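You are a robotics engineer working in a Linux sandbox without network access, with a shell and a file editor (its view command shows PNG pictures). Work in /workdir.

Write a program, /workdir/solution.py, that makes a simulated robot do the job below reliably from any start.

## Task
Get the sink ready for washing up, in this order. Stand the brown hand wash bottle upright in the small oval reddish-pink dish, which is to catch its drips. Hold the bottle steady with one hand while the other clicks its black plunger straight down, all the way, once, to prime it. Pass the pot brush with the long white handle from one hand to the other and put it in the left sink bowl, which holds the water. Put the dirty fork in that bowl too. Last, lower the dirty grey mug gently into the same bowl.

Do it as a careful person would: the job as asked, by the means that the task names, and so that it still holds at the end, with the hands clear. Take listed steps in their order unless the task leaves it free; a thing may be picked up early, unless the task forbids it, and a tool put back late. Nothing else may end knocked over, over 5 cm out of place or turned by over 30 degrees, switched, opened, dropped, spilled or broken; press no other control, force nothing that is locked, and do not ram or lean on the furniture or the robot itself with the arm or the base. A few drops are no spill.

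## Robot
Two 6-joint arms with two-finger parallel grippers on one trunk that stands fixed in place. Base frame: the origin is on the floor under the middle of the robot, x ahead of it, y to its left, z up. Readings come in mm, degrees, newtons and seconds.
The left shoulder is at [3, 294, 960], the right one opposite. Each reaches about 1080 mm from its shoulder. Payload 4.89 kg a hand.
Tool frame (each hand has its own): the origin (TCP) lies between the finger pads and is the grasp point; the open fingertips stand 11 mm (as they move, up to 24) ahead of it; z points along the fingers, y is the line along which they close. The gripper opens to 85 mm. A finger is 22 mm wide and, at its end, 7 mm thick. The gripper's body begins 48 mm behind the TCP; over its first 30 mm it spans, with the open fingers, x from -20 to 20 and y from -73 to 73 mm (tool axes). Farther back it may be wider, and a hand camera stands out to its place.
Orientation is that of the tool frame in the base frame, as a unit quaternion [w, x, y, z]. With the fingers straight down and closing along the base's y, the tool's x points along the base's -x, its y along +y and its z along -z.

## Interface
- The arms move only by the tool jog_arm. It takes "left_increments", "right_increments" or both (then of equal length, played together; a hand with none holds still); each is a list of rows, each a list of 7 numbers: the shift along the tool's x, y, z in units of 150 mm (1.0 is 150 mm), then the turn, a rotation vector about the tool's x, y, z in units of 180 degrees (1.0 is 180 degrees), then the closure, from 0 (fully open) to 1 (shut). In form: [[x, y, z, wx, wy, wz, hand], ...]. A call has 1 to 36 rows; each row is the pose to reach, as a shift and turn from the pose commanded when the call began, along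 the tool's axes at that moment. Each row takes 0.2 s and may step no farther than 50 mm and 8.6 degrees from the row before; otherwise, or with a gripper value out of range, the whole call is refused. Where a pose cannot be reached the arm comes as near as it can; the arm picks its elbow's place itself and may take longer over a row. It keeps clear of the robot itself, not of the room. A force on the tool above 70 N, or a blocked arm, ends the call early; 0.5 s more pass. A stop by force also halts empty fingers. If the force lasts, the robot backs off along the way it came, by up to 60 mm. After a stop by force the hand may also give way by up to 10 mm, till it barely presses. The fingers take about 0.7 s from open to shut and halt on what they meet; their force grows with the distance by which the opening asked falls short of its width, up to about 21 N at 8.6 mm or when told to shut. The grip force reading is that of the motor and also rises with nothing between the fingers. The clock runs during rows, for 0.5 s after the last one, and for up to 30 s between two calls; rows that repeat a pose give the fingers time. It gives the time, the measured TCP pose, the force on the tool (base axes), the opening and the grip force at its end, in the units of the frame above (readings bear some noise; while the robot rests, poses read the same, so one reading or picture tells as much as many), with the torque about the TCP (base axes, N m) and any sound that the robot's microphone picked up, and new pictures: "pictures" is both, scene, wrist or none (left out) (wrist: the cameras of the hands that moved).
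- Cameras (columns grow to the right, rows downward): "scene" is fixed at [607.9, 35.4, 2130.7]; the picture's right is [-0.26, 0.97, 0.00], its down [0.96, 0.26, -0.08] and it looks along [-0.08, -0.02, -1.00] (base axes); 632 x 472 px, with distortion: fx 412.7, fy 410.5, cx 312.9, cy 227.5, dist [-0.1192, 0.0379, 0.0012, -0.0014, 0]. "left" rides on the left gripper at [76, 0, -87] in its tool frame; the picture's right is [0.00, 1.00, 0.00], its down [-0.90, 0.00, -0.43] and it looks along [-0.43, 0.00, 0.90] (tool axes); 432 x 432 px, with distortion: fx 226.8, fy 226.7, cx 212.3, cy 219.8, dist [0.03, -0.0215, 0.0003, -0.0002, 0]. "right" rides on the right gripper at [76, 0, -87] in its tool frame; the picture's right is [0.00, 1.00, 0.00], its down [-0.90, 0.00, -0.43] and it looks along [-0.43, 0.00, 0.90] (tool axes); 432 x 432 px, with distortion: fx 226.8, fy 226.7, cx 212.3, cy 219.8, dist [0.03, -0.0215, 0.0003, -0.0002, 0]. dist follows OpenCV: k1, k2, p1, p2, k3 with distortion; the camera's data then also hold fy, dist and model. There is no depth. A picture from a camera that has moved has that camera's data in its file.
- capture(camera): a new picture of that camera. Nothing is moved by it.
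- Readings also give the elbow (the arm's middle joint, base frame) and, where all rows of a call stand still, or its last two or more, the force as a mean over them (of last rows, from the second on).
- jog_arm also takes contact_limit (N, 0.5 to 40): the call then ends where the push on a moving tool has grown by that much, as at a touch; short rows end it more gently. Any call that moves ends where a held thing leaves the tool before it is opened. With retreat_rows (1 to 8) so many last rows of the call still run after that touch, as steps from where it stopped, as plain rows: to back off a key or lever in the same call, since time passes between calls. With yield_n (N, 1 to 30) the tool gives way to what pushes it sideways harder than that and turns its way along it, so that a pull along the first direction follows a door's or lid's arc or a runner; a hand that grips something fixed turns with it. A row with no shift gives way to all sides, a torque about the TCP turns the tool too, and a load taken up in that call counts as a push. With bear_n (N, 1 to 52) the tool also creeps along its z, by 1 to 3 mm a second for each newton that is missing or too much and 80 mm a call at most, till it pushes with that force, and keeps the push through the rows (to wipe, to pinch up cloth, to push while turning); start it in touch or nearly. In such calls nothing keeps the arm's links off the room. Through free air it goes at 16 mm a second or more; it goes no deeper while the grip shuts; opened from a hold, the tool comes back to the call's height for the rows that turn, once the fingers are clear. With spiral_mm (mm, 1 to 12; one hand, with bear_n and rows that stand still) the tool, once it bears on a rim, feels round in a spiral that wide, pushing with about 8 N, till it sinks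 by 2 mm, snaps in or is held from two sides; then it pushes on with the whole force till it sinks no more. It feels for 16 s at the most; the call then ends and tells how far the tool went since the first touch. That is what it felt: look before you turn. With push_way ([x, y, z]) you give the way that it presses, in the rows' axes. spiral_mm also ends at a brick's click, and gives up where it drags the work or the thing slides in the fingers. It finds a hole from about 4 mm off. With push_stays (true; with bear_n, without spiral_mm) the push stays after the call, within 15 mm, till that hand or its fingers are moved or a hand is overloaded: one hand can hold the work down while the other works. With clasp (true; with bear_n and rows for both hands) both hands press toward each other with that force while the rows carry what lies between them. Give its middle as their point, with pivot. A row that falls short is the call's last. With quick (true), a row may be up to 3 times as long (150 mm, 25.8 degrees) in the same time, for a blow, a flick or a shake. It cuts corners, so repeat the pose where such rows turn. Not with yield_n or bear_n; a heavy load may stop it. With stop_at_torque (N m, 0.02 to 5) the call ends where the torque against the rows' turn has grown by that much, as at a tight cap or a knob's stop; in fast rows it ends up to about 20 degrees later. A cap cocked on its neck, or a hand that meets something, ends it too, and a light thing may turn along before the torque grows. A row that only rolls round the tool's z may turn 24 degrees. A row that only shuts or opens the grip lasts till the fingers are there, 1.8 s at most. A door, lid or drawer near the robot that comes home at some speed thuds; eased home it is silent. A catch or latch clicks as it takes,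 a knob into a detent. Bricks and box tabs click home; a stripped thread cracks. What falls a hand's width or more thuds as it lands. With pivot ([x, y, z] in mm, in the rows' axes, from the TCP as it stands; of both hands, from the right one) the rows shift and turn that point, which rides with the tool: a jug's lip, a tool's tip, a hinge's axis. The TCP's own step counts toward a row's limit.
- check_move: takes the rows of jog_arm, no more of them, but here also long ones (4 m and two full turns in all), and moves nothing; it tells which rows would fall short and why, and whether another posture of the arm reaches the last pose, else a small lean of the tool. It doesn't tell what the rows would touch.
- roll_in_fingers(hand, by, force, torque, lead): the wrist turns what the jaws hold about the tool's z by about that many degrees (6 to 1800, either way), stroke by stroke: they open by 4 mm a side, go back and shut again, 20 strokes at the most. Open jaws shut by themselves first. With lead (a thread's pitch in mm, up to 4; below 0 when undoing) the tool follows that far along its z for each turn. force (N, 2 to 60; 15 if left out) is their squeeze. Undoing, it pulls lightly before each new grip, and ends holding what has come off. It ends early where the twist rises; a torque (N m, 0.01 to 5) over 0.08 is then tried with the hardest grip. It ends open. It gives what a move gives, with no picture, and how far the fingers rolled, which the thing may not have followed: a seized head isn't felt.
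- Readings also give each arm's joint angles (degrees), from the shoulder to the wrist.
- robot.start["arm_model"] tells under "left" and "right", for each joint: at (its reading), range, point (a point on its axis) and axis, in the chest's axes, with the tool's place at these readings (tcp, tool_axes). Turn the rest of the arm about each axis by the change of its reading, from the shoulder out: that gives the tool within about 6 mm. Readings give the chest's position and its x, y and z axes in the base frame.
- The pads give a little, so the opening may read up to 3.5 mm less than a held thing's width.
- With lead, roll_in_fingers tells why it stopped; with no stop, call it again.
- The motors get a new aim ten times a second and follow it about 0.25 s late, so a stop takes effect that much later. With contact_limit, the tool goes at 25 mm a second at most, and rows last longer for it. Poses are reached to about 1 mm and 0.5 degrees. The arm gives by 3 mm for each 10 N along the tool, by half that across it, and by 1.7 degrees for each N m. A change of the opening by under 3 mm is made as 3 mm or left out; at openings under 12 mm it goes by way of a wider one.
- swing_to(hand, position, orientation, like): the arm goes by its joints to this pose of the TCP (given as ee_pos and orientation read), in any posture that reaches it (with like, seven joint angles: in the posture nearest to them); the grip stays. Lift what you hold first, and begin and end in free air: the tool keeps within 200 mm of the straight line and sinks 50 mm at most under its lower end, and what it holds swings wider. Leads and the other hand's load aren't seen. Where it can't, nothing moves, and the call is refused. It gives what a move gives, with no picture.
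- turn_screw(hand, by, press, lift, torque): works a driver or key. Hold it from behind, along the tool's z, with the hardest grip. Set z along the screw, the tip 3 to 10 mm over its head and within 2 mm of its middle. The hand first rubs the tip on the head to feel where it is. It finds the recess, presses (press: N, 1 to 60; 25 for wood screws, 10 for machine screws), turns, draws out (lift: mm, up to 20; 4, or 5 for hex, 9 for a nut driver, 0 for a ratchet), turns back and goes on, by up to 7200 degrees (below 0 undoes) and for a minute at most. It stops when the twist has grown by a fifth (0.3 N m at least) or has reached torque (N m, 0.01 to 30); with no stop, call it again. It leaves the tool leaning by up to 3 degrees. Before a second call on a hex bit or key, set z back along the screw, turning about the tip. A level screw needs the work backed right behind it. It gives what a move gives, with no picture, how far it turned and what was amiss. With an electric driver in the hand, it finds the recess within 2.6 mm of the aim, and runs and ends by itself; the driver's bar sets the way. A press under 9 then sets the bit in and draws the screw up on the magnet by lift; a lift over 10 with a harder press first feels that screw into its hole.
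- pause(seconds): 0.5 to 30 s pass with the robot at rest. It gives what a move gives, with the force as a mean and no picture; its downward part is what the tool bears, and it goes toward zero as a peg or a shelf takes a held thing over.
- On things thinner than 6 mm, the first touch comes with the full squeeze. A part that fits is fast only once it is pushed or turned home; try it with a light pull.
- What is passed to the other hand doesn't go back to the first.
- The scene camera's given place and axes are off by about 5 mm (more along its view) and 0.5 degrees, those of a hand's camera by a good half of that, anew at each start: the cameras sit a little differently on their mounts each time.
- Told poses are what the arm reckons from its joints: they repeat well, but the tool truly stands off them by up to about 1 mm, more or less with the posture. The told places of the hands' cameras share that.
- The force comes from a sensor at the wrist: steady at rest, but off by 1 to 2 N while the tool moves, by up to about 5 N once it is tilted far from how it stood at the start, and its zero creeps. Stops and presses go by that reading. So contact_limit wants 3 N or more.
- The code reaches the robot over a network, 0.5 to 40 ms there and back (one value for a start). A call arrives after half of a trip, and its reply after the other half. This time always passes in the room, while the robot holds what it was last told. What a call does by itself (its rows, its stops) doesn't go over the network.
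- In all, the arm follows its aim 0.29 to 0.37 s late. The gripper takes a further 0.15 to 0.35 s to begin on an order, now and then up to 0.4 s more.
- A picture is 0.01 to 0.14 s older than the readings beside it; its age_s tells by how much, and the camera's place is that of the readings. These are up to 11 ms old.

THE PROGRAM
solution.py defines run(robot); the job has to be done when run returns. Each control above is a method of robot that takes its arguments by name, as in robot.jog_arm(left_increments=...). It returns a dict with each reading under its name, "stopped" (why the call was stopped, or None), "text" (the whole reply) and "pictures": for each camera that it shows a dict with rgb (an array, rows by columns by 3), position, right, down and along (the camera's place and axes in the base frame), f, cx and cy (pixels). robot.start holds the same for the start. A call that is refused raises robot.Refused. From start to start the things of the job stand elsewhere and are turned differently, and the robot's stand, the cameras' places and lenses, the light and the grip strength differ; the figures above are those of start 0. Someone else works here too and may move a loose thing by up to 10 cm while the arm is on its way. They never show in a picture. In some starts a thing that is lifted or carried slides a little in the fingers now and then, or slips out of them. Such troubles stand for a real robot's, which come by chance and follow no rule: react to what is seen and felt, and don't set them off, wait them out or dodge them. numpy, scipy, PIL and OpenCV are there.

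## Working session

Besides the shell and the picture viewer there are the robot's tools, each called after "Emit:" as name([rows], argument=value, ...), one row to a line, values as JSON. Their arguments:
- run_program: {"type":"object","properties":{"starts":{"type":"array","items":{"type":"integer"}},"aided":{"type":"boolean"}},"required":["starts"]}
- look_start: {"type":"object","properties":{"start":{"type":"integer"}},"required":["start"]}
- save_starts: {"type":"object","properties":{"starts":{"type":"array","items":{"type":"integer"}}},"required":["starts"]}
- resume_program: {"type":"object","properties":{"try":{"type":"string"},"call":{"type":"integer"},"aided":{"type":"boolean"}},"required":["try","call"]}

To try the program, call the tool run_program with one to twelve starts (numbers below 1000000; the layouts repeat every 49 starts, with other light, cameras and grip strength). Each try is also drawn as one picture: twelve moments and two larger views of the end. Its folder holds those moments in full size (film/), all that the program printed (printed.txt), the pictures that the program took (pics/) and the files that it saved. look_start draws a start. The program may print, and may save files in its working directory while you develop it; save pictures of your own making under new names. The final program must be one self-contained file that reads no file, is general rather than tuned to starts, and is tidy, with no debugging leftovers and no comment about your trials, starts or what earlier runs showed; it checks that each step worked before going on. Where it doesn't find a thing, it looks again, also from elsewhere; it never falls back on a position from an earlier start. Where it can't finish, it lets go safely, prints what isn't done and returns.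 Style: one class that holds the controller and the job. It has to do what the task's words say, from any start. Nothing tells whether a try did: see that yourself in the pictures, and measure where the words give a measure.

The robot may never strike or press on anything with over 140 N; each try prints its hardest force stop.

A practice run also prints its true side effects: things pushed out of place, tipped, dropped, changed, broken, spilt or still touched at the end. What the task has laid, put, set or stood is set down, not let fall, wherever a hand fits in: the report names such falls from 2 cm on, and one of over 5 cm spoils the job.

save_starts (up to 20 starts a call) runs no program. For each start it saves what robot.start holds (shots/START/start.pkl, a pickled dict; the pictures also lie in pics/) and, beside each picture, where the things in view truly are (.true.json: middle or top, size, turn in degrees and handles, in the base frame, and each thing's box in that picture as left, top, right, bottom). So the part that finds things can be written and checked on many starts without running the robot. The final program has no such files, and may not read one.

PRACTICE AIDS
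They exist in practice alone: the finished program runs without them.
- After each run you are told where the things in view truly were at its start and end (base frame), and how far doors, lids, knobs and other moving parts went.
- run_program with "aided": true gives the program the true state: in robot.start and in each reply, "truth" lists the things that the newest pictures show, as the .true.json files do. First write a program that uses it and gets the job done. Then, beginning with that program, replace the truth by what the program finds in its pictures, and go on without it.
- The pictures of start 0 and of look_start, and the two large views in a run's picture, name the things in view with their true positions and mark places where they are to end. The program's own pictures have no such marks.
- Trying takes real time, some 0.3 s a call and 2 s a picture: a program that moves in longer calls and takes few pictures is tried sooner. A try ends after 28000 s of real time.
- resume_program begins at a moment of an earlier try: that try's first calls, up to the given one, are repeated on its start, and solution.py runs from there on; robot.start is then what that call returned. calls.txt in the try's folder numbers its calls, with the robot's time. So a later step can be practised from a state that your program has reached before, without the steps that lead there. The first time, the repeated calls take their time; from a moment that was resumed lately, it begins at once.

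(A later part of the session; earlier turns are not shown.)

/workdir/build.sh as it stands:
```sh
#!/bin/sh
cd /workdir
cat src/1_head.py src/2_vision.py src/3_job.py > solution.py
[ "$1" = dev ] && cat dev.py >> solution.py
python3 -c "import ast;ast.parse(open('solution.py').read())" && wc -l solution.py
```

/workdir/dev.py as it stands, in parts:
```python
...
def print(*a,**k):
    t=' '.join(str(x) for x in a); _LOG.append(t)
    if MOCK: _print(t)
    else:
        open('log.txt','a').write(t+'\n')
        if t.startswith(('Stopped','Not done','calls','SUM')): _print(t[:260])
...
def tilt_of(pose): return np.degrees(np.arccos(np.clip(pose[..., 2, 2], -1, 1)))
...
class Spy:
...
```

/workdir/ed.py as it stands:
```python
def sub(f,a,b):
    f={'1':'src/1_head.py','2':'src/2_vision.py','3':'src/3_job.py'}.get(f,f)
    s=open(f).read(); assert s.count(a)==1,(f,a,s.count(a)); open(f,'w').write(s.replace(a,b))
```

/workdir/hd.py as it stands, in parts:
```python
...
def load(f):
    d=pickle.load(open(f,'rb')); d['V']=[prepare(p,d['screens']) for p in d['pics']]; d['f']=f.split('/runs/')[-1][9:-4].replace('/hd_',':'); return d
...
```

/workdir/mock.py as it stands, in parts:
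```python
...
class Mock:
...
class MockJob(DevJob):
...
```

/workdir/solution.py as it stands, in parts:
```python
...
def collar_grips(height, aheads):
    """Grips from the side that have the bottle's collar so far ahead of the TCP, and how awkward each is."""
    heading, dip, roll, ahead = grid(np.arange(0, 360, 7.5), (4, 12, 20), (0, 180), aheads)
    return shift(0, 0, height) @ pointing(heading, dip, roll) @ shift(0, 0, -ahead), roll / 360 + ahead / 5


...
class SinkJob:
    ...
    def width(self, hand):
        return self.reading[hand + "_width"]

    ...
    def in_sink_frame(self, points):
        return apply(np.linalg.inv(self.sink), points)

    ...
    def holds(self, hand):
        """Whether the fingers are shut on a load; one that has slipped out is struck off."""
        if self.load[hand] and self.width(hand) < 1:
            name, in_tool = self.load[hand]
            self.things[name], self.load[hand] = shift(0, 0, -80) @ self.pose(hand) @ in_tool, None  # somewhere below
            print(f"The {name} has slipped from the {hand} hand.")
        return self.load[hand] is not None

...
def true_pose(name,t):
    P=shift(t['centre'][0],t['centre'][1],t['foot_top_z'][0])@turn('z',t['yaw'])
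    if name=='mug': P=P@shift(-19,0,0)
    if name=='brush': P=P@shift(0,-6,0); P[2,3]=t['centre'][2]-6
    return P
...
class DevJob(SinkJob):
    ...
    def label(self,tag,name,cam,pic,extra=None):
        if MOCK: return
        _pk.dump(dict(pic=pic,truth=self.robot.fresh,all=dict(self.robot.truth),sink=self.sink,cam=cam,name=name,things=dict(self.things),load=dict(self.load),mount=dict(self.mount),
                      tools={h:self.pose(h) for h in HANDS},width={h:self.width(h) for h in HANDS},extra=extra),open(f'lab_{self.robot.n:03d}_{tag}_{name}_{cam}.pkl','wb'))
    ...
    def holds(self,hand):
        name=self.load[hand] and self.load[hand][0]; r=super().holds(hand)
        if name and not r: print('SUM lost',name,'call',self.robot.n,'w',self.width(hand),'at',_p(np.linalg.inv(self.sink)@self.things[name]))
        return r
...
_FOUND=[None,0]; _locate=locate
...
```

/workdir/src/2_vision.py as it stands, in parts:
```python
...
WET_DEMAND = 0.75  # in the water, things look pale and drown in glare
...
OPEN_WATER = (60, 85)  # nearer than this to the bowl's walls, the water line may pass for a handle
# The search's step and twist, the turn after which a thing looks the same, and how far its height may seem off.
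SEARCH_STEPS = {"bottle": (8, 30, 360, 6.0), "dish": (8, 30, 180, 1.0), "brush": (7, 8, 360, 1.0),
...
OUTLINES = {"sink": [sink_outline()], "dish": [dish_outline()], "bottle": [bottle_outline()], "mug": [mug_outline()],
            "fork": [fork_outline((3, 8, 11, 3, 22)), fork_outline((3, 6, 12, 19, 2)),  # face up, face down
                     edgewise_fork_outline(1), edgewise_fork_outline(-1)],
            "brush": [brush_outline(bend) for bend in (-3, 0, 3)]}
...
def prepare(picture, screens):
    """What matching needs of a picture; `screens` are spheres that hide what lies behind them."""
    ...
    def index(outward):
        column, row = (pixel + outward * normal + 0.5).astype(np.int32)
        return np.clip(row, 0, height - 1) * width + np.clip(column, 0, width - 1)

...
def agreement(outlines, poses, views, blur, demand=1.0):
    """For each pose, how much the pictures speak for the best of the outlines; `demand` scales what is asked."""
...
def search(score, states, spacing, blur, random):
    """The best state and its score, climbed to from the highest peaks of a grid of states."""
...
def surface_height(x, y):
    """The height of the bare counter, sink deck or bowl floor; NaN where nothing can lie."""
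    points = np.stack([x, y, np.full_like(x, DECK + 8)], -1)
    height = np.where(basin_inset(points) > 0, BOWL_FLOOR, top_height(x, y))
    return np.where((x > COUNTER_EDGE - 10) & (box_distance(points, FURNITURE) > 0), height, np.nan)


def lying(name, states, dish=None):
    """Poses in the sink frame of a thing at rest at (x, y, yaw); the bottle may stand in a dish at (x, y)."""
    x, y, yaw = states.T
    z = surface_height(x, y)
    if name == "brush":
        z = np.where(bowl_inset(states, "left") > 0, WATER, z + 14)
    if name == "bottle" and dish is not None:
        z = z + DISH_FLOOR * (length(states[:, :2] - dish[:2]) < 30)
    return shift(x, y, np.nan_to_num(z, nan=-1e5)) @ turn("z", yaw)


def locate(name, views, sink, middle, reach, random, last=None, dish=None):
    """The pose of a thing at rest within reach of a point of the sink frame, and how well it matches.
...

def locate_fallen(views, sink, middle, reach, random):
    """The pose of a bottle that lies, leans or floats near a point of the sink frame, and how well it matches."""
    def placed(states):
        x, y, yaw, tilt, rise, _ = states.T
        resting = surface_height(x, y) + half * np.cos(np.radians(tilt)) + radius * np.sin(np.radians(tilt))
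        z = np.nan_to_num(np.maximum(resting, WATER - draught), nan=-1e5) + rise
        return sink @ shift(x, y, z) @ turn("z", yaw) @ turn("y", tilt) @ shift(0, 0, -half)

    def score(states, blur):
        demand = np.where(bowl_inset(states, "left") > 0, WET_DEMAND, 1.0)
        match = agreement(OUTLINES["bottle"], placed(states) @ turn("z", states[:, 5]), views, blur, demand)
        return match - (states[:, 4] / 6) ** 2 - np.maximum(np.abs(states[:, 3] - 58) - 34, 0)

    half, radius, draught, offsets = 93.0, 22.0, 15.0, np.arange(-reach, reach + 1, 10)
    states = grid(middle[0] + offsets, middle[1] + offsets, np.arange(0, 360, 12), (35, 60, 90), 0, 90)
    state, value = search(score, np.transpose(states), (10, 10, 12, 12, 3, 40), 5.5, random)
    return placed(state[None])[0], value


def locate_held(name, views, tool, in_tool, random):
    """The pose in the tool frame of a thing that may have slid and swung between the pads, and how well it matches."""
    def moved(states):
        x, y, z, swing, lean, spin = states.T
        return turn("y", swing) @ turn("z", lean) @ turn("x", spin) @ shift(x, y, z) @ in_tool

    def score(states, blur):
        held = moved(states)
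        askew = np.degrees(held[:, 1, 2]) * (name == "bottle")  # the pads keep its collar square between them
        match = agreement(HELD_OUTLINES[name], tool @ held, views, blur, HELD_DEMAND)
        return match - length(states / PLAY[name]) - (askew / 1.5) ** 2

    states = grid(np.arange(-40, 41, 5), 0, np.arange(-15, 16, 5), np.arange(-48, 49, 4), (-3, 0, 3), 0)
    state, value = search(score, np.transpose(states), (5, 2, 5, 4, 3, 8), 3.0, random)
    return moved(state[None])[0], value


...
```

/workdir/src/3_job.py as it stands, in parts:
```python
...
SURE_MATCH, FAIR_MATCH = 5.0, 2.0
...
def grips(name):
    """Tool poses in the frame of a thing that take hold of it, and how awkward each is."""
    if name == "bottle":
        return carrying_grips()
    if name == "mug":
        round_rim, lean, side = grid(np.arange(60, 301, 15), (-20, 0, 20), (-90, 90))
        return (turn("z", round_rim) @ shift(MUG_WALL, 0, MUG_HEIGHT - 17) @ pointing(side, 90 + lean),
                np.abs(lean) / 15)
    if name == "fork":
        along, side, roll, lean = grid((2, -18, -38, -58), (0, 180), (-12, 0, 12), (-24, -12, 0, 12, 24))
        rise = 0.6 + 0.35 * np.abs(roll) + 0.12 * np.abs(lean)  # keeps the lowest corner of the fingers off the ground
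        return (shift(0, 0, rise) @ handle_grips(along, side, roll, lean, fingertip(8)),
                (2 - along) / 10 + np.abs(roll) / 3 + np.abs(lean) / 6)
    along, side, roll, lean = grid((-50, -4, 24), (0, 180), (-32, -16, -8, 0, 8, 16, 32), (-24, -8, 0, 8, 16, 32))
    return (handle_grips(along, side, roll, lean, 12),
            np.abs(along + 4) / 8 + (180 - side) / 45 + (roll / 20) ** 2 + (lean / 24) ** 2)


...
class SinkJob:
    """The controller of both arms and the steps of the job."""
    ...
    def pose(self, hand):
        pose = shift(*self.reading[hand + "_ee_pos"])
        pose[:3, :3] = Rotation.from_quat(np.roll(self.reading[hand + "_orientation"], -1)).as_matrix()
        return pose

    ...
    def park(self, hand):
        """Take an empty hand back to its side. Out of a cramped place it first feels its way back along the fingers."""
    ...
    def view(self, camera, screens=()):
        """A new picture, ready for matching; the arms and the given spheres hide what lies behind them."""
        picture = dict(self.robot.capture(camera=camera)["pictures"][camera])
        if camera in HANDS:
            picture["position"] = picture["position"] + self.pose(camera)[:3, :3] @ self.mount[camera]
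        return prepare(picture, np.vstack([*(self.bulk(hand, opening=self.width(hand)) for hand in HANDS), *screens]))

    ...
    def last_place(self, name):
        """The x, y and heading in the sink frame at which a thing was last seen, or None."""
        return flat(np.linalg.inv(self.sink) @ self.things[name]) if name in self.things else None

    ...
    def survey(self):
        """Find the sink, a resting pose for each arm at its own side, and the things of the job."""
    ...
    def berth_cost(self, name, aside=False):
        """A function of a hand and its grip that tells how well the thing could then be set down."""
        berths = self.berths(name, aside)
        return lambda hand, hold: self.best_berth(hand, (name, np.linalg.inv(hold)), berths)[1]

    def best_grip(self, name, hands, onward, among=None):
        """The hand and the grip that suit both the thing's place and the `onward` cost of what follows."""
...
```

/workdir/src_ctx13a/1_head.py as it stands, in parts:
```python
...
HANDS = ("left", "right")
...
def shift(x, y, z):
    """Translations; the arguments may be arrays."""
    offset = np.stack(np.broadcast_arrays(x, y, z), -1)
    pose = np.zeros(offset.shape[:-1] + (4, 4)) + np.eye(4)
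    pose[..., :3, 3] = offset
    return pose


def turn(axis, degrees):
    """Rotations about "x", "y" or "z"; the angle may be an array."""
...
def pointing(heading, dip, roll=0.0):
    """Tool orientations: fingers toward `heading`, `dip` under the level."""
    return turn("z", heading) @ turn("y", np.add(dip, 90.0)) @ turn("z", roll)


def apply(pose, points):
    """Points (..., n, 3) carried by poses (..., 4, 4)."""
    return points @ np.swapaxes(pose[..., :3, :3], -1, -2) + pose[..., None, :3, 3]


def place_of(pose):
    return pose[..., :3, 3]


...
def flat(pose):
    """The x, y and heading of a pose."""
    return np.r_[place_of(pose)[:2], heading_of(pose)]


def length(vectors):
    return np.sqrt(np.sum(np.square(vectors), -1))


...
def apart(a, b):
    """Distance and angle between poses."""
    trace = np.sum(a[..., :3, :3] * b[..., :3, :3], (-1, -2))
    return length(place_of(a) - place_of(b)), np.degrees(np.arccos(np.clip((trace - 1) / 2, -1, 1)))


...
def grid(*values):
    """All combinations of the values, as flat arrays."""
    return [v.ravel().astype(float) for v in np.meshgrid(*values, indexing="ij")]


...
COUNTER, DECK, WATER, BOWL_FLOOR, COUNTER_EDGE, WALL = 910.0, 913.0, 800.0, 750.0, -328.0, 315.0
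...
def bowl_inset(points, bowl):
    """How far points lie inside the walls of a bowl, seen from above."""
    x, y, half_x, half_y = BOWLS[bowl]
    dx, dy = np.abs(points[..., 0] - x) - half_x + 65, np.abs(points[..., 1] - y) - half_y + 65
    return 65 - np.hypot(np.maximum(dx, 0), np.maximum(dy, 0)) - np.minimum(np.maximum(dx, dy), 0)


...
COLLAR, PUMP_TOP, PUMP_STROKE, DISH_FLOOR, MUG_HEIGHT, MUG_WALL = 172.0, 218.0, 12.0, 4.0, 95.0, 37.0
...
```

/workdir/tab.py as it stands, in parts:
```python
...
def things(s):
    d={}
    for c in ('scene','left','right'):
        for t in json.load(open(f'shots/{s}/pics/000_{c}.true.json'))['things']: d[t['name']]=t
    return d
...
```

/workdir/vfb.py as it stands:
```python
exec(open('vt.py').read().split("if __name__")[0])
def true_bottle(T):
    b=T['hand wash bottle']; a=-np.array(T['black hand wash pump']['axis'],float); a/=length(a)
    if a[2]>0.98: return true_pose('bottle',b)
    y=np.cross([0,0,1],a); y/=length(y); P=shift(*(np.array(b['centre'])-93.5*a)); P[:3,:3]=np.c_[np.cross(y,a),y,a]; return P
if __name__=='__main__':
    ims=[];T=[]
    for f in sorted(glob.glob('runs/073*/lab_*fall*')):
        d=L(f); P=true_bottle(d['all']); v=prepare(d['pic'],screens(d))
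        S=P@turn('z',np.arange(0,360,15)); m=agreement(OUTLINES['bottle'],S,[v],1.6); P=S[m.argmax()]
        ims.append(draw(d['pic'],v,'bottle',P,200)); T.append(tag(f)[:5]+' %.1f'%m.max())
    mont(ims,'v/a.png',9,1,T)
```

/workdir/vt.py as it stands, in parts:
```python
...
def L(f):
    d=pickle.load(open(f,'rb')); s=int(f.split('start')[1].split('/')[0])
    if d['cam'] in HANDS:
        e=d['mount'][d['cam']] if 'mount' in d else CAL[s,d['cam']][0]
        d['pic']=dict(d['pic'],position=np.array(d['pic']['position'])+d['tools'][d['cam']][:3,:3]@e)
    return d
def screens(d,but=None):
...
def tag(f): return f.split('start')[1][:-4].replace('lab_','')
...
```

```bash
cd /workdir && cat > e20.py <<'E'
from ed import sub
s=open('src/2_vision.py').read()
a=s.index('def locate_fallen'); b=s.index('def locate_held')
s=s[:a]+'''def locate_fallen(views, sink, random, around, last):
    """The pose of a bottle that lies, leans or floats, and how well it matches.

    It is sought widely round a point of the sink frame or, if none is given, close to its last pose.
    """
    half, radius, draught = 93.0, 22.0, 15.0

    def placed(states):
        x, y, yaw, tilt, rise, _ = states.T
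        resting = surface_height(x, y) + half * np.cos(np.radians(tilt)) + radius * np.sin(np.radians(tilt))
        z = np.nan_to_num(np.maximum(resting, WATER - draught), nan=-1e5) + rise
        return sink @ shift(x, y, z) @ turn("z", yaw) @ turn("x", tilt) @ shift(0, 0, -half)

    def score(states, blur):
        demand = np.where(bowl_inset(states, "left") > 0, WET_DEMAND, 1.0)
        match = agreement(OUTLINES["bottle"], placed(states) @ turn("z", states[:, 5]), views, blur, demand)
        return match - (states[:, 4] / 6) ** 2 - np.interp(states[:, 3], *TILT_DOUBT)

    if around is None:
        (x, y, yaw), reach, twist = flat(np.linalg.inv(sink) @ last @ shift(0, 0, half)), 20, 12
    else:
        (x, y), yaw, reach, twist = around, 0, 200, 180
    steps, twists = np.arange(-reach, reach + 1, 10), np.arange(-twist, twist + 1, 12)
    states = np.transpose(grid(x + steps, y + steps, yaw + twists, (35, 60, 90), 0, 0))
    state, value = search(score, states, (10, 10, 12, 12, 3, 40), 5.5, random)
    return placed(state[None])[0], value


'''+s[b:]
open('src/2_vision.py','w').write(s)
sub('2','''# The search's step and twist''','''TILT_DOUBT = (15, 25, 75, 85, 92, 102), (10, 1.5, 1.5, 0, 0, 10)  # a fallen bottle mostly lies level
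# The search's step and twist''')
sub('2','''    if name == "bottle" and dish is not None:
''','''    if name == "bottle":
        z = np.where(z > WATER, z, np.nan)  # in a bowl it counts as fallen
    if name == "bottle" and dish is not None:
''')
E
python3 e20.py; cat > vfe.py <<'E'
exec(open("vfb.py").read().rsplit("if __name__",1)[0])
import multiprocessing as mp
def tb(T):
    P=true_bottle(T)
    return P if P[2,2]>0.98 else P@turn('z',90)
def one(f):
    d=L(f); R=np.random.default_rng(0); Ki=np.linalg.inv(d['sink'])
    v=prepare(d['pic'],screens(d))
    if MODE=='false':
        C=Ki@v['camera']; c=(C[:3,3]+C[:3,2]*(880-C[2,3])/min(C[2,2],-0.4))[:2]
        Q,m=locate_fallen([v],d['sink'],R,c,None); t=d['all'].get('hand wash bottle')
        return f"{m:5.1f} {tag(f)} K{place_of(Ki@Q@shift(0,0,93)).round()} tilt {tilt_of(Q):3.0f} from bottle {length(place_of(Q@shift(0,0,93))-t['centre']) if t else 0:.0f}"
    if 'black hand wash pump' not in d['all']: return None
    P=tb(d['all']); c=place_of(Ki@P@shift(0,0,93))[:2]+R.uniform(-80,80,2)
    dish=flat(Ki@d['things']['dish']) if 'dish' in d['things'] else None
    dist=length(place_of(v['camera']-P@shift(0,0,171)))
    t=time.process_time(); Q,m=locate_fallen([v],d['sink'],R,c if dist>220 else None,shift(*R.uniform(-6,6,3))@P); t=time.process_time()-t
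    U,u=locate('bottle',[v],d['sink'],c,220,R,None,dish)
    return f"{tag(f)[:12]:12s} dist {dist:3.0f} dip {-np.degrees(np.arcsin(v['camera'][2,2])):3.0f} tilt {tilt_of(P):3.0f} | fallen {m:5.1f} tilt {tilt_of(Q):3.0f} collar err {place_of((Q-P)@shift(0,0,171)).round()} rot {apart(P,Q)[1]:3.0f} | up {u:5.1f} {t:.1f}s"
MODE=sys.argv[1]
if __name__=='__main__':
    fs=[f for p in sys.argv[2:] for f in sorted(glob.glob(p))]
    with mp.Pool(2) as p:
        for r in p.imap(one,fs):
            if r: print(r,flush=True)
E
python3 vfe.py t 'runs/073*/lab_*fall*' 'runs/070_start120/lab_0[5-9]*find_bottle*'; python3 vfe.py false $(ls runs/0[4-7]*/lab_*find_{mug,dish,fork,brush}* | awk 'NR%4==0') | sort -rn | head -12
```

```text
2/035_fall_b dist 294 dip  87 tilt  89 | fallen   9.8 tilt  82 collar err [-3.  0. 11.] rot   8 | up  -1.4 1.5s
2/038_fall_b dist 368 dip  38 tilt  89 | fallen   8.8 tilt  88 collar err [-6. -1.  3.] rot   3 | up   0.2 1.3s
3/036_fall_b dist 304 dip  78 tilt  84 | fallen  15.1 tilt  84 collar err [0. 5. 7.] rot   2 | up  -2.3 1.2s
3/039_fall_b dist 287 dip  38 tilt  84 | fallen  14.6 tilt  87 collar err [-0. -1. -0.] rot   4 | up   0.7 1.4s
3/044_fall_b dist 187 dip  65 tilt  84 | fallen  16.3 tilt  86 collar err [-0. -1.  0.] rot   2 | up  -1.9 0.0s
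3/046_fall_b dist 145 dip  65 tilt  84 | fallen  15.1 tilt  86 collar err [-0. -1.  0.] rot   2 | up  -1.6 0.0s
3/048_fall_b dist 114 dip  65 tilt  84 | fallen  11.4 tilt  89 collar err [-3.  0. -2.] rot   5 | up  -4.5 0.0s
3/101_fall_b dist 301 dip  78 tilt  91 | fallen  11.4 tilt  87 collar err [-4.  4. 15.] rot   3 | up   7.6 1.4s
3/104_fall_b dist 303 dip  38 tilt  91 | fallen  11.3 tilt  92 collar err [-10.   6.   9.] rot   2 | up   0.6 1.2s
3/109_fall_b dist 197 dip  75 tilt  91 | fallen  15.1 tilt  91 collar err [-2.  2. 10.] rot   0 | up   2.1 0.0s
3/111_fall_b dist 156 dip  75 tilt  91 | fallen  14.6 tilt  91 collar err [-1.  2.  7.] rot   1 | up   2.8 0.0s
3/113_fall_b dist 125 dip  75 tilt  91 | fallen   9.1 tilt  92 collar err [-2.  4.  6.] rot   1 | up  -1.9 0.0s
3/159_fall_b dist 607 dip  65 tilt  91 | fallen   1.0 tilt  25 collar err [     19.     -99. -100862.] rot 156 | up  -0.4 1.1s
3/161_fall_b dist 607 dip  65 tilt  91 | fallen  -0.3 tilt  26 collar err [      5.     -98. -100863.] rot 161 | up  -0.1 1.0s
3/164_fall_b dist 191 dip  36 tilt  91 | fallen  13.9 tilt  90 collar err [ 2. -1.  1.] rot   2 | up  -0.0 0.0s
3/166_fall_b dist 148 dip  36 tilt  91 | fallen  14.4 tilt  90 collar err [ 1. -1.  1.] rot   1 | up  -0.0 0.0s
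3/168_fall_b dist 119 dip  37 tilt  91 | fallen   9.9 tilt  90 collar err [ 2. -2.  1.] rot   1 | up  -0.0 0.0s
4/036_fall_b dist 295 dip  78 tilt  89 | fallen  16.9 tilt  85 collar err [ 0. -1.  5.] rot   5 | up   5.1 1.4s
4/039_fall_b dist 283 dip  38 tilt  89 | fallen  10.8 tilt  91 collar err [-4. -8. -4.] rot   2 | up  -1.2 1.1s
4/044_fall_b dist 187 dip  58 tilt  89 | fallen  13.7 tilt  89 collar err [ 2. -4.  0.] rot   1 | up  -2.2 0.0s
4/046_fall_b dist 145 dip  58 tilt  89 | fallen  12.1 tilt  88 collar err [ 2. -4.  1.] rot   1 | up  -1.3 0.0s
4/048_fall_b dist 113 dip  58 tilt  89 | fallen   3.8 tilt  85 collar err [0. 0. 4.] rot   4 | up  -1.6 0.0s
5/047_fall_b dist 315 dip  78 tilt  89 | fallen  16.3 tilt  85 collar err [ 3. -1.  5.] rot   5 | up   5.5 1.3s
5/050_fall_b dist 259 dip  38 tilt  89 | fallen  11.3 tilt  86 collar err [-1. -2.  5.] rot   4 | up   0.3 1.4s
5/055_fall_b dist 190 dip  64 tilt  89 | fallen  10.5 tilt  88 collar err [ 0. -2.  1.] rot   2 | up  -2.0 0.0s
5/057_fall_b dist 149 dip  64 tilt  89 | fallen  12.5 tilt  87 collar err [-0. -2.  1.] rot   3 | up  -1.7 0.0s
5/059_fall_b dist 118 dip  64 tilt  89 | fallen   9.7 tilt  87 collar err [ 3. -4.  3.] rot   3 | up  -1.3 0.0s
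5/103_fall_b dist 311 dip  78 tilt  89 | fallen  14.7 tilt  89 collar err [-4.  4.  0.] rot   1 | up  -1.5 1.3s
5/106_fall_b dist 288 dip  23 tilt  89 | fallen   4.2 tilt  91 collar err [ 3.  5. -5.] rot   3 | up   0.4 1.3s
6/035_fall_b dist 261 dip  63 tilt  41 | fallen  14.9 tilt  44 collar err [ 0. -1. -4.] rot   3 | up  -0.6 1.4s
6/038_fall_b dist 303 dip  23 tilt  41 | fallen  12.3 tilt  41 collar err [ 2. -5.  1.] rot   5 | up  -0.0 1.4s
6/043_fall_b dist 185 dip  75 tilt  41 | fallen  11.7 tilt  43 collar err [ 2.  0. -2.] rot   2 | up  -0.0 0.0s
6/045_fall_b dist 142 dip  75 tilt  41 | fallen  10.5 tilt  41 collar err [ 2.  0. -0.] rot   0 | up  -0.0 0.0s
6/047_fall_b dist 118 dip  74 tilt  41 | fallen  10.1 tilt  42 collar err [ 2. -0.  1.] rot   1 | up  -0.0 0.0s
6/051_fall_b dist 184 dip  79 tilt  41 | fallen  13.9 tilt  43 collar err [ 2.  0. -3.] rot   2 | up  -0.0 0.0s
6/053_fall_b dist 142 dip  79 tilt  41 | fallen  12.8 tilt  41 collar err [ 1. -0.  1.] rot   1 | up  -0.0 0.0s
6/055_fall_b dist 115 dip  80 tilt  41 | fallen  11.8 tilt  41 collar err [1. 0. 1.] rot   0 | up  -0.5 0.0s
6/117_fall_b dist 313 dip  78 tilt  91 | fallen  15.0 tilt  90 collar err [-0. -2. -1.] rot   0 | up  -0.0 1.4s
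6/120_fall_b dist 296 dip  23 tilt  91 | fallen   6.9 tilt  91 collar err [-0. -3.  0.] rot   0 | up   1.5 1.4s
6/125_fall_b dist 191 dip  60 tilt  91 | fallen   9.4 tilt  92 collar err [ 2. -2. -1.] rot   1 | up   1.6 0.0s
6/127_fall_b dist 149 dip  60 tilt  91 | fallen   5.2 tilt  91 collar err [ 2. -3. -2.] rot   1 | up  -0.0 0.0s
6/129_fall_b dist 116 dip  60 tilt  91 | fallen  -1.1 tilt  38 collar err [ 20.  -9. 129.] rot  54 | up  -0.0 0.0s
7/035_fall_b dist 282 dip  48 tilt  89 | fallen  12.0 tilt  88 collar err [ 0. -3.  2.] rot   3 | up   0.1 1.3s
7/038_fall_b dist 254 dip  38 tilt  89 | fallen  12.4 tilt  87 collar err [2. 0. 3.] rot   4 | up  -0.0 1.3s
7/043_fall_b dist 194 dip  41 tilt  89 | fallen   4.3 tilt  86 collar err [ -9. -24.   5.] rot   4 | up  -0.0 0.0s
7/045_fall_b dist 150 dip  41 tilt  89 | fallen   3.0 tilt  92 collar err [  2. -12.  -7.] rot   6 | up  -0.0 0.0s
7/047_fall_b dist 119 dip  41 tilt  89 | fallen   1.8 tilt  91 collar err [  0. -18.  -6.] rot  15 | up  -0.0 0.0s
7/101_fall_b dist 296 dip  78 tilt  90 | fallen   9.2 tilt  85 collar err [2. 2. 8.] rot   5 | up  -2.2 1.5s
7/104_fall_b dist 273 dip  38 tilt  90 | fallen  10.9 tilt  86 collar err [ 0. -2.  6.] rot   6 | up  -0.2 1.4s
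7/108_fall_b dist 185 dip  67 tilt  90 | fallen  13.4 tilt  89 collar err [-0. -0.  2.] rot   1 | up  11.1 0.0s
7/110_fall_b dist 143 dip  67 tilt  90 | fallen  10.3 tilt  86 collar err [0. 0. 4.] rot   4 | up  -1.8 0.0s
7/112_fall_b dist 112 dip  67 tilt  90 | fallen   4.5 tilt  88 collar err [-2. -1.  4.] rot   2 | up  -2.0 0.0s
7/156_fall_b dist 261 dip  78 tilt  35 | fallen  -0.4 tilt  89 collar err [ -42. -247. -121.] rot  55 | up   0.2 1.4s
7/159_fall_b dist 302 dip  23 tilt  35 | fallen   4.0 tilt  36 collar err [ 0. -4. -1.] rot   1 | up  -0.0 1.3s
7/164_fall_b dist 194 dip  73 tilt  35 | fallen   3.1 tilt  37 collar err [-4.  2. -2.] rot   2 | up  -0.9 0.0s
7/166_fall_b dist 151 dip  73 tilt  35 | fallen   4.2 tilt  36 collar err [-3.  2. -1.] rot   2 | up  -0.4 0.0s
7/168_fall_b dist 119 dip  73 tilt  35 | fallen   1.3 tilt  31 collar err [-1.  3. 10.] rot   4 | up   1.0 0.0s
120/051_find dist 361 dip   8 tilt  89 | fallen   1.4 tilt  85 collar err [152. -95. 163.] rot  53 | up  -0.0 1.2s
120/054_find dist 502 dip  23 tilt  89 | fallen   4.2 tilt  50 collar err [  5. -56.  91.] rot  40 | up  -0.0 1.2s
120/057_find dist 400 dip  78 tilt  89 | fallen   9.7 tilt  87 collar err [1. 0. 1.] rot   2 | up   0.9 1.3s
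120/067_find dist 400 dip  78 tilt  89 | fallen   9.1 tilt  84 collar err [-1. -0.  6.] rot   6 | up  -0.0 1.3s
120/078_find dist 397 dip  78 tilt  89 | fallen  10.4 tilt  85 collar err [-1. -0.  6.] rot   5 | up  -0.3 1.4s
120/087_find dist 395 dip  78 tilt  89 | fallen  11.6 tilt  87 collar err [-0. -0.  2.] rot   3 | up  -3.8 1.3s
120/097_find dist 397 dip  78 tilt  89 | fallen   9.4 tilt  86 collar err [ 1. -0.  4.] rot   4 | up  -0.0 1.4s
  6.1 1/006_find_mug_left K[-251.  379.  998.] tilt  38 from bottle 574
  5.7 10/006_find_mug_left K[-222.  434.  998.] tilt  37 from bottle 552
  5.6 151/006_find_mug_left K[-259.  529. 1003.] tilt  28 from bottle 587
  5.5 7/126_find_brush_right K[-80. 187. 839.] tilt  35 from bottle 279
  5.3 5/006_find_mug_left K[-216.  458. 1000.] tilt  32 from bottle 536
  5.1 143/006_find_mug_left K[-268.  397.  999.] tilt  37 from bottle 578
  4.8 146/006_find_mug_left K[-269.  513. 1003.] tilt  28 from bottle 626
  4.5 1/085_find_brush_right K[ 65. 158. 805.] tilt  68 from bottle 405
  4.4 3/006_find_mug_left K[-246.  495. 1002.] tilt  29 from bottle 590
  4.1 5/140_find_brush_left K[-79. 182. 840.] tilt  35 from bottle 333
  3.8 5/028_find_dish_left K[-322.  413.  991.] tilt  45 from bottle 611
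  3.5 159/022_find_dish_left K[-334.  356. 1001.] tilt  33 from bottle 614
```

```bash
cd /workdir && cat > e21.py <<'E'
from ed import sub
sub('2','(10, 1.5, 1.5, 0, 0, 10)','(12, 3, 3, 0, 0, 10)')
sub('1','''def length(vectors):''','''def upright(pose):
    return pose[2, 2] > np.cos(np.radians(6))


def length(vectors):''')
sub('3','''        last = self.last_place(name)
        middle, reach = (last, 120) if around is None else (around, 220)
        pose, match = locate(name, [self.view(hand, hiding)], self.sink, middle, reach, self.random, last,
                             self.last_place("dish"))
        stayed = pose is not None and last is not None and apart(pose, self.things[name])[0] < 12
        if match < (FAIR_MATCH if stayed else SURE_MATCH):
            return False
        if stayed and around is None and name in ("bottle", "mug"):  # from close by, their heading hardly shows
            pose[:3, :3] = self.things[name][:3, :3]
''','''        views, before, last = [self.view(hand, hiding)], self.things.get(name), self.last_place(name)
        middle, reach = (last, 120) if around is None else (around, 220)
        pose, match = locate(name, views, self.sink, middle, reach, self.random, last, self.last_place("dish"))
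        if name == "bottle" and before is not None and (around is not None or not upright(before)):
            fallen = locate_fallen(views, self.sink, self.random, around, before)
            pose, match = fallen if fallen[1] > match else (pose, match)
        stayed = pose is not None and before is not None and apart(pose, before)[0] < 12
        if match < (FAIR_MATCH if stayed else SURE_MATCH):
            return False
        if stayed and around is None and name in ("bottle", "mug") and upright(before):
            pose[:3, :3] = before[:3, :3]  # from close by, their heading hardly shows
''')
sub('3','''offset[2] < 9 and bottle[2, 2] > np.cos(np.radians(6))''','''offset[2] < 9 and upright(bottle)''')
sub('3','''        return length(place_of(self.things["bottle"] - self.things["dish"])[:2]) < 18''','''        bottle = self.things["bottle"]
        return upright(bottle) and length(place_of(bottle - self.things["dish"])[:2]) < 18''')
E
python3 e21.py
cat > mock4.py <<'E'
exec(open('mock.py').read().split("def one(")[0])
import multiprocessing as mp
def variant(k):
    def cg(height,aheads,dips):
        heading, dip, roll, ahead = grid(np.arange(0, 360, 7.5), dips, (0, 180), aheads)
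        return shift(0, 0, height) @ pointing(heading, dip, roll) @ shift(0, 0, -ahead), roll / 360 + ahead / 5
    return cg(COLLAR-1,(0,4,8),[(4,12,20),(-12,-4,4,12,20),(-20,-12,-4,4,12,20,35,50)][k])
def one(n):
    m=Mock(n); j=MockJob(Spy(m)); m.job=j; buf=io.StringIO(); R=np.random.default_rng(n); out=[]
    with contextlib.redirect_stdout(buf):
        j.survey()
        for h in HANDS: j.park(h)
        while len(out)<12:
            x,y,yaw=R.uniform(-170,190),R.uniform(-170,170),R.uniform(0,360)
            P=shift(x,y,785)@turn('z',yaw)@turn('x',90)@shift(0,0,-93)
            ends=apply(P,np.array([[0,0,10.],[0,0,130],[0,0,210]])); sh=ends-[[0,0,0]]*3; sh[:,0]=np.where(sh[:,0]>0,np.maximum(sh[:,0]-25,0),sh[:,0])
            if (bowl_inset(sh,'left')<[28,28,20]).any(): continue
            j.things['bottle']=j.sink@P; r=[]
            for k in range(3):
                j.failures=2; hand,hold=SinkJob.best_grip(j,'bottle',HANDS,j.berth_cost('bottle'),variant(k)); r.append(hand[0] if hand else '-')
            out.append((place_of(P@shift(0,0,171))[:2].round(),''.join(r)))
    return n,out
if __name__=='__main__':
    with mp.Pool(2) as p: A=p.map(one,[2,3,4,5,6,7,1,10])
    for n,o in A: _print(n,[f'{c}{r}' for c,r in o if '-' in r])
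    _print([np.mean([r[k]!='-' for n,o in A for c,r in o]).round(2) for k in range(3)])
E
time python3 mock4.py
```

```text
2 []
3 ['[165. 106.]---', '[-139.   96.]-ll']
4 []
5 ['[-84. 132.]rr-', '[167.  -2.]---']
6 ['[152. -48.]---']
7 ['[-145. -123.]-ll', '[153. 122.]---', '[ 108. -148.]-rl']
1 ['[124. 123.]--l', '[  3. 131.]-ll']
10 ['[ 109. -127.]-rr', '[ 136. -139.]-rr', '[-140.   21.]-rr']
[np.float64(0.88), np.float64(0.95), np.float64(0.95)]
real	1m26.043s
user	2m38.291s
sys	0m10.749s
```

```bash
cd /workdir && cat > e22.py <<'E'
from ed import sub
sub('3','''def collar_grips(height, aheads):''','''def collar_grips(height, aheads, dips):''')
sub('3','''grid(np.arange(0, 360, 7.5), (4, 12, 20), (0, 180), aheads)''','''grid(np.arange(0, 360, 7.5), dips, (0, 180), aheads)''')
sub('3','''    holds, awkward = collar_grips(COLLAR - 1, (0, 4, 8))
    across, facing_nozzle, _ = holds[:, :3, 2].T
''','''    holds, awkward = collar_grips(COLLAR - 1, (0, 4, 8), (-12, -4, 4, 12, 20))
    across, facing_nozzle, upward = holds[:, :3, 2].T
    awkward += 12 * (upward > 0)  # meant for a fallen bottle whose top lies near a wall
''')
sub('3','''collar_grips(COLLAR - 6, 10)''','''collar_grips(COLLAR - 6, 10, (4, 12, 20))''')
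E
python3 e22.py
cat > scen11.py <<'E'


# ======================= SCENARIO: the bottle leaves the fingers during its carry =======================
def true_bottle(T):
    b=T['hand wash bottle']; a=-np.array(T['black hand wash pump']['axis'],float); a/=length(a)
    if a[2]>0.98: return true_pose('bottle',b)
    x=np.cross([0,0,1],a); x/=length(x); P=shift(*(np.array(b['centre'])-93.5*a)); P[:3,:3]=np.c_[x,np.cross(a,x),a]; return P
_lf=locate_fallen; _FF=[None,0]
def locate_fallen(*a):
    _FF[:]=_lf(*a); return tuple(_FF)
class SlipJob(DevJob):
    drops=DROPS=2
    def play(self,hand,poses,**o):
        st=[]; fr=_sys._getframe(1)
        while fr: st.append(fr.f_code.co_name); fr=fr.f_back
        if self.drops and self.load[hand] and st[:2]==['travel','put_down'] and len(poses)>12:
            K=self.in_sink_frame(place_of(poses)); ok=np.flatnonzero((K[:,0]>-200)&(K[:,0]<170)&(np.arange(len(K))>2)&(np.arange(len(K))<len(K)-3))
            if len(ok):
                self.drops-=1; i=self.dice.choice(ok); super().play(hand,poses[:i])
                self.opening[hand]=60.; T=self.pose(hand); super().play(hand,np.array([T,T,T,T])); 
                super().play(hand,T@shift(0,0,-np.array([15,30,45.]))); self.opening[hand]=0.; super().play(hand,self.pose(hand)[None].repeat(2,0))
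                print('SUM DROP at K',K[i].round(),'call',self.robot.n,'w',self.width(hand)); return False
        return super().play(hand,poses,**o)
    def spot(self,name,hand,around=None):
        if name!='bottle' or self.drops==self.DROPS: return super().spot(name,hand,around)
        _FF[1]=-99; r=SinkJob.spot(self,name,hand,around); self.label('fall',name,hand,self.robot.pic); T=self.robot.truth
        msg=f'#{self.robot.n} {"spot" if around is None else "find"} bottle {r} up {_FOUND[1]:.1f} fallen {_FF[1]:.1f}'
        if 'black hand wash pump' in self.robot.fresh:
            P=true_bottle(T); msg+=f' true K{place_of(np.linalg.inv(self.sink)@P@shift(0,0,171)).round()} tilt {tilt_of(P):.0f}'
            if r: Q=self.things[name]; msg+=f' seen tilt {tilt_of(Q):.0f} err {place_of((Q-P)@shift(0,0,171)).round()}'
        print(('SUM ' if around is not None and r else '')+msg); return r
    def stand_bottle(self):
        r=super().stand_bottle(); print('SUM stand',r,'failures',self.failures,'call',self.robot.n); return r
    def move_brush(self): raise SystemExit
def run(robot):
    j=SlipJob(Spy(robot)); j.dice=np.random.default_rng(int(robot.start['pictures']['left']['rgb'].sum()))
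    try: j.run()
    except SystemExit: pass
E
./build.sh dev && cat scen11.py >> solution.py
```

```text
1711 solution.py
```

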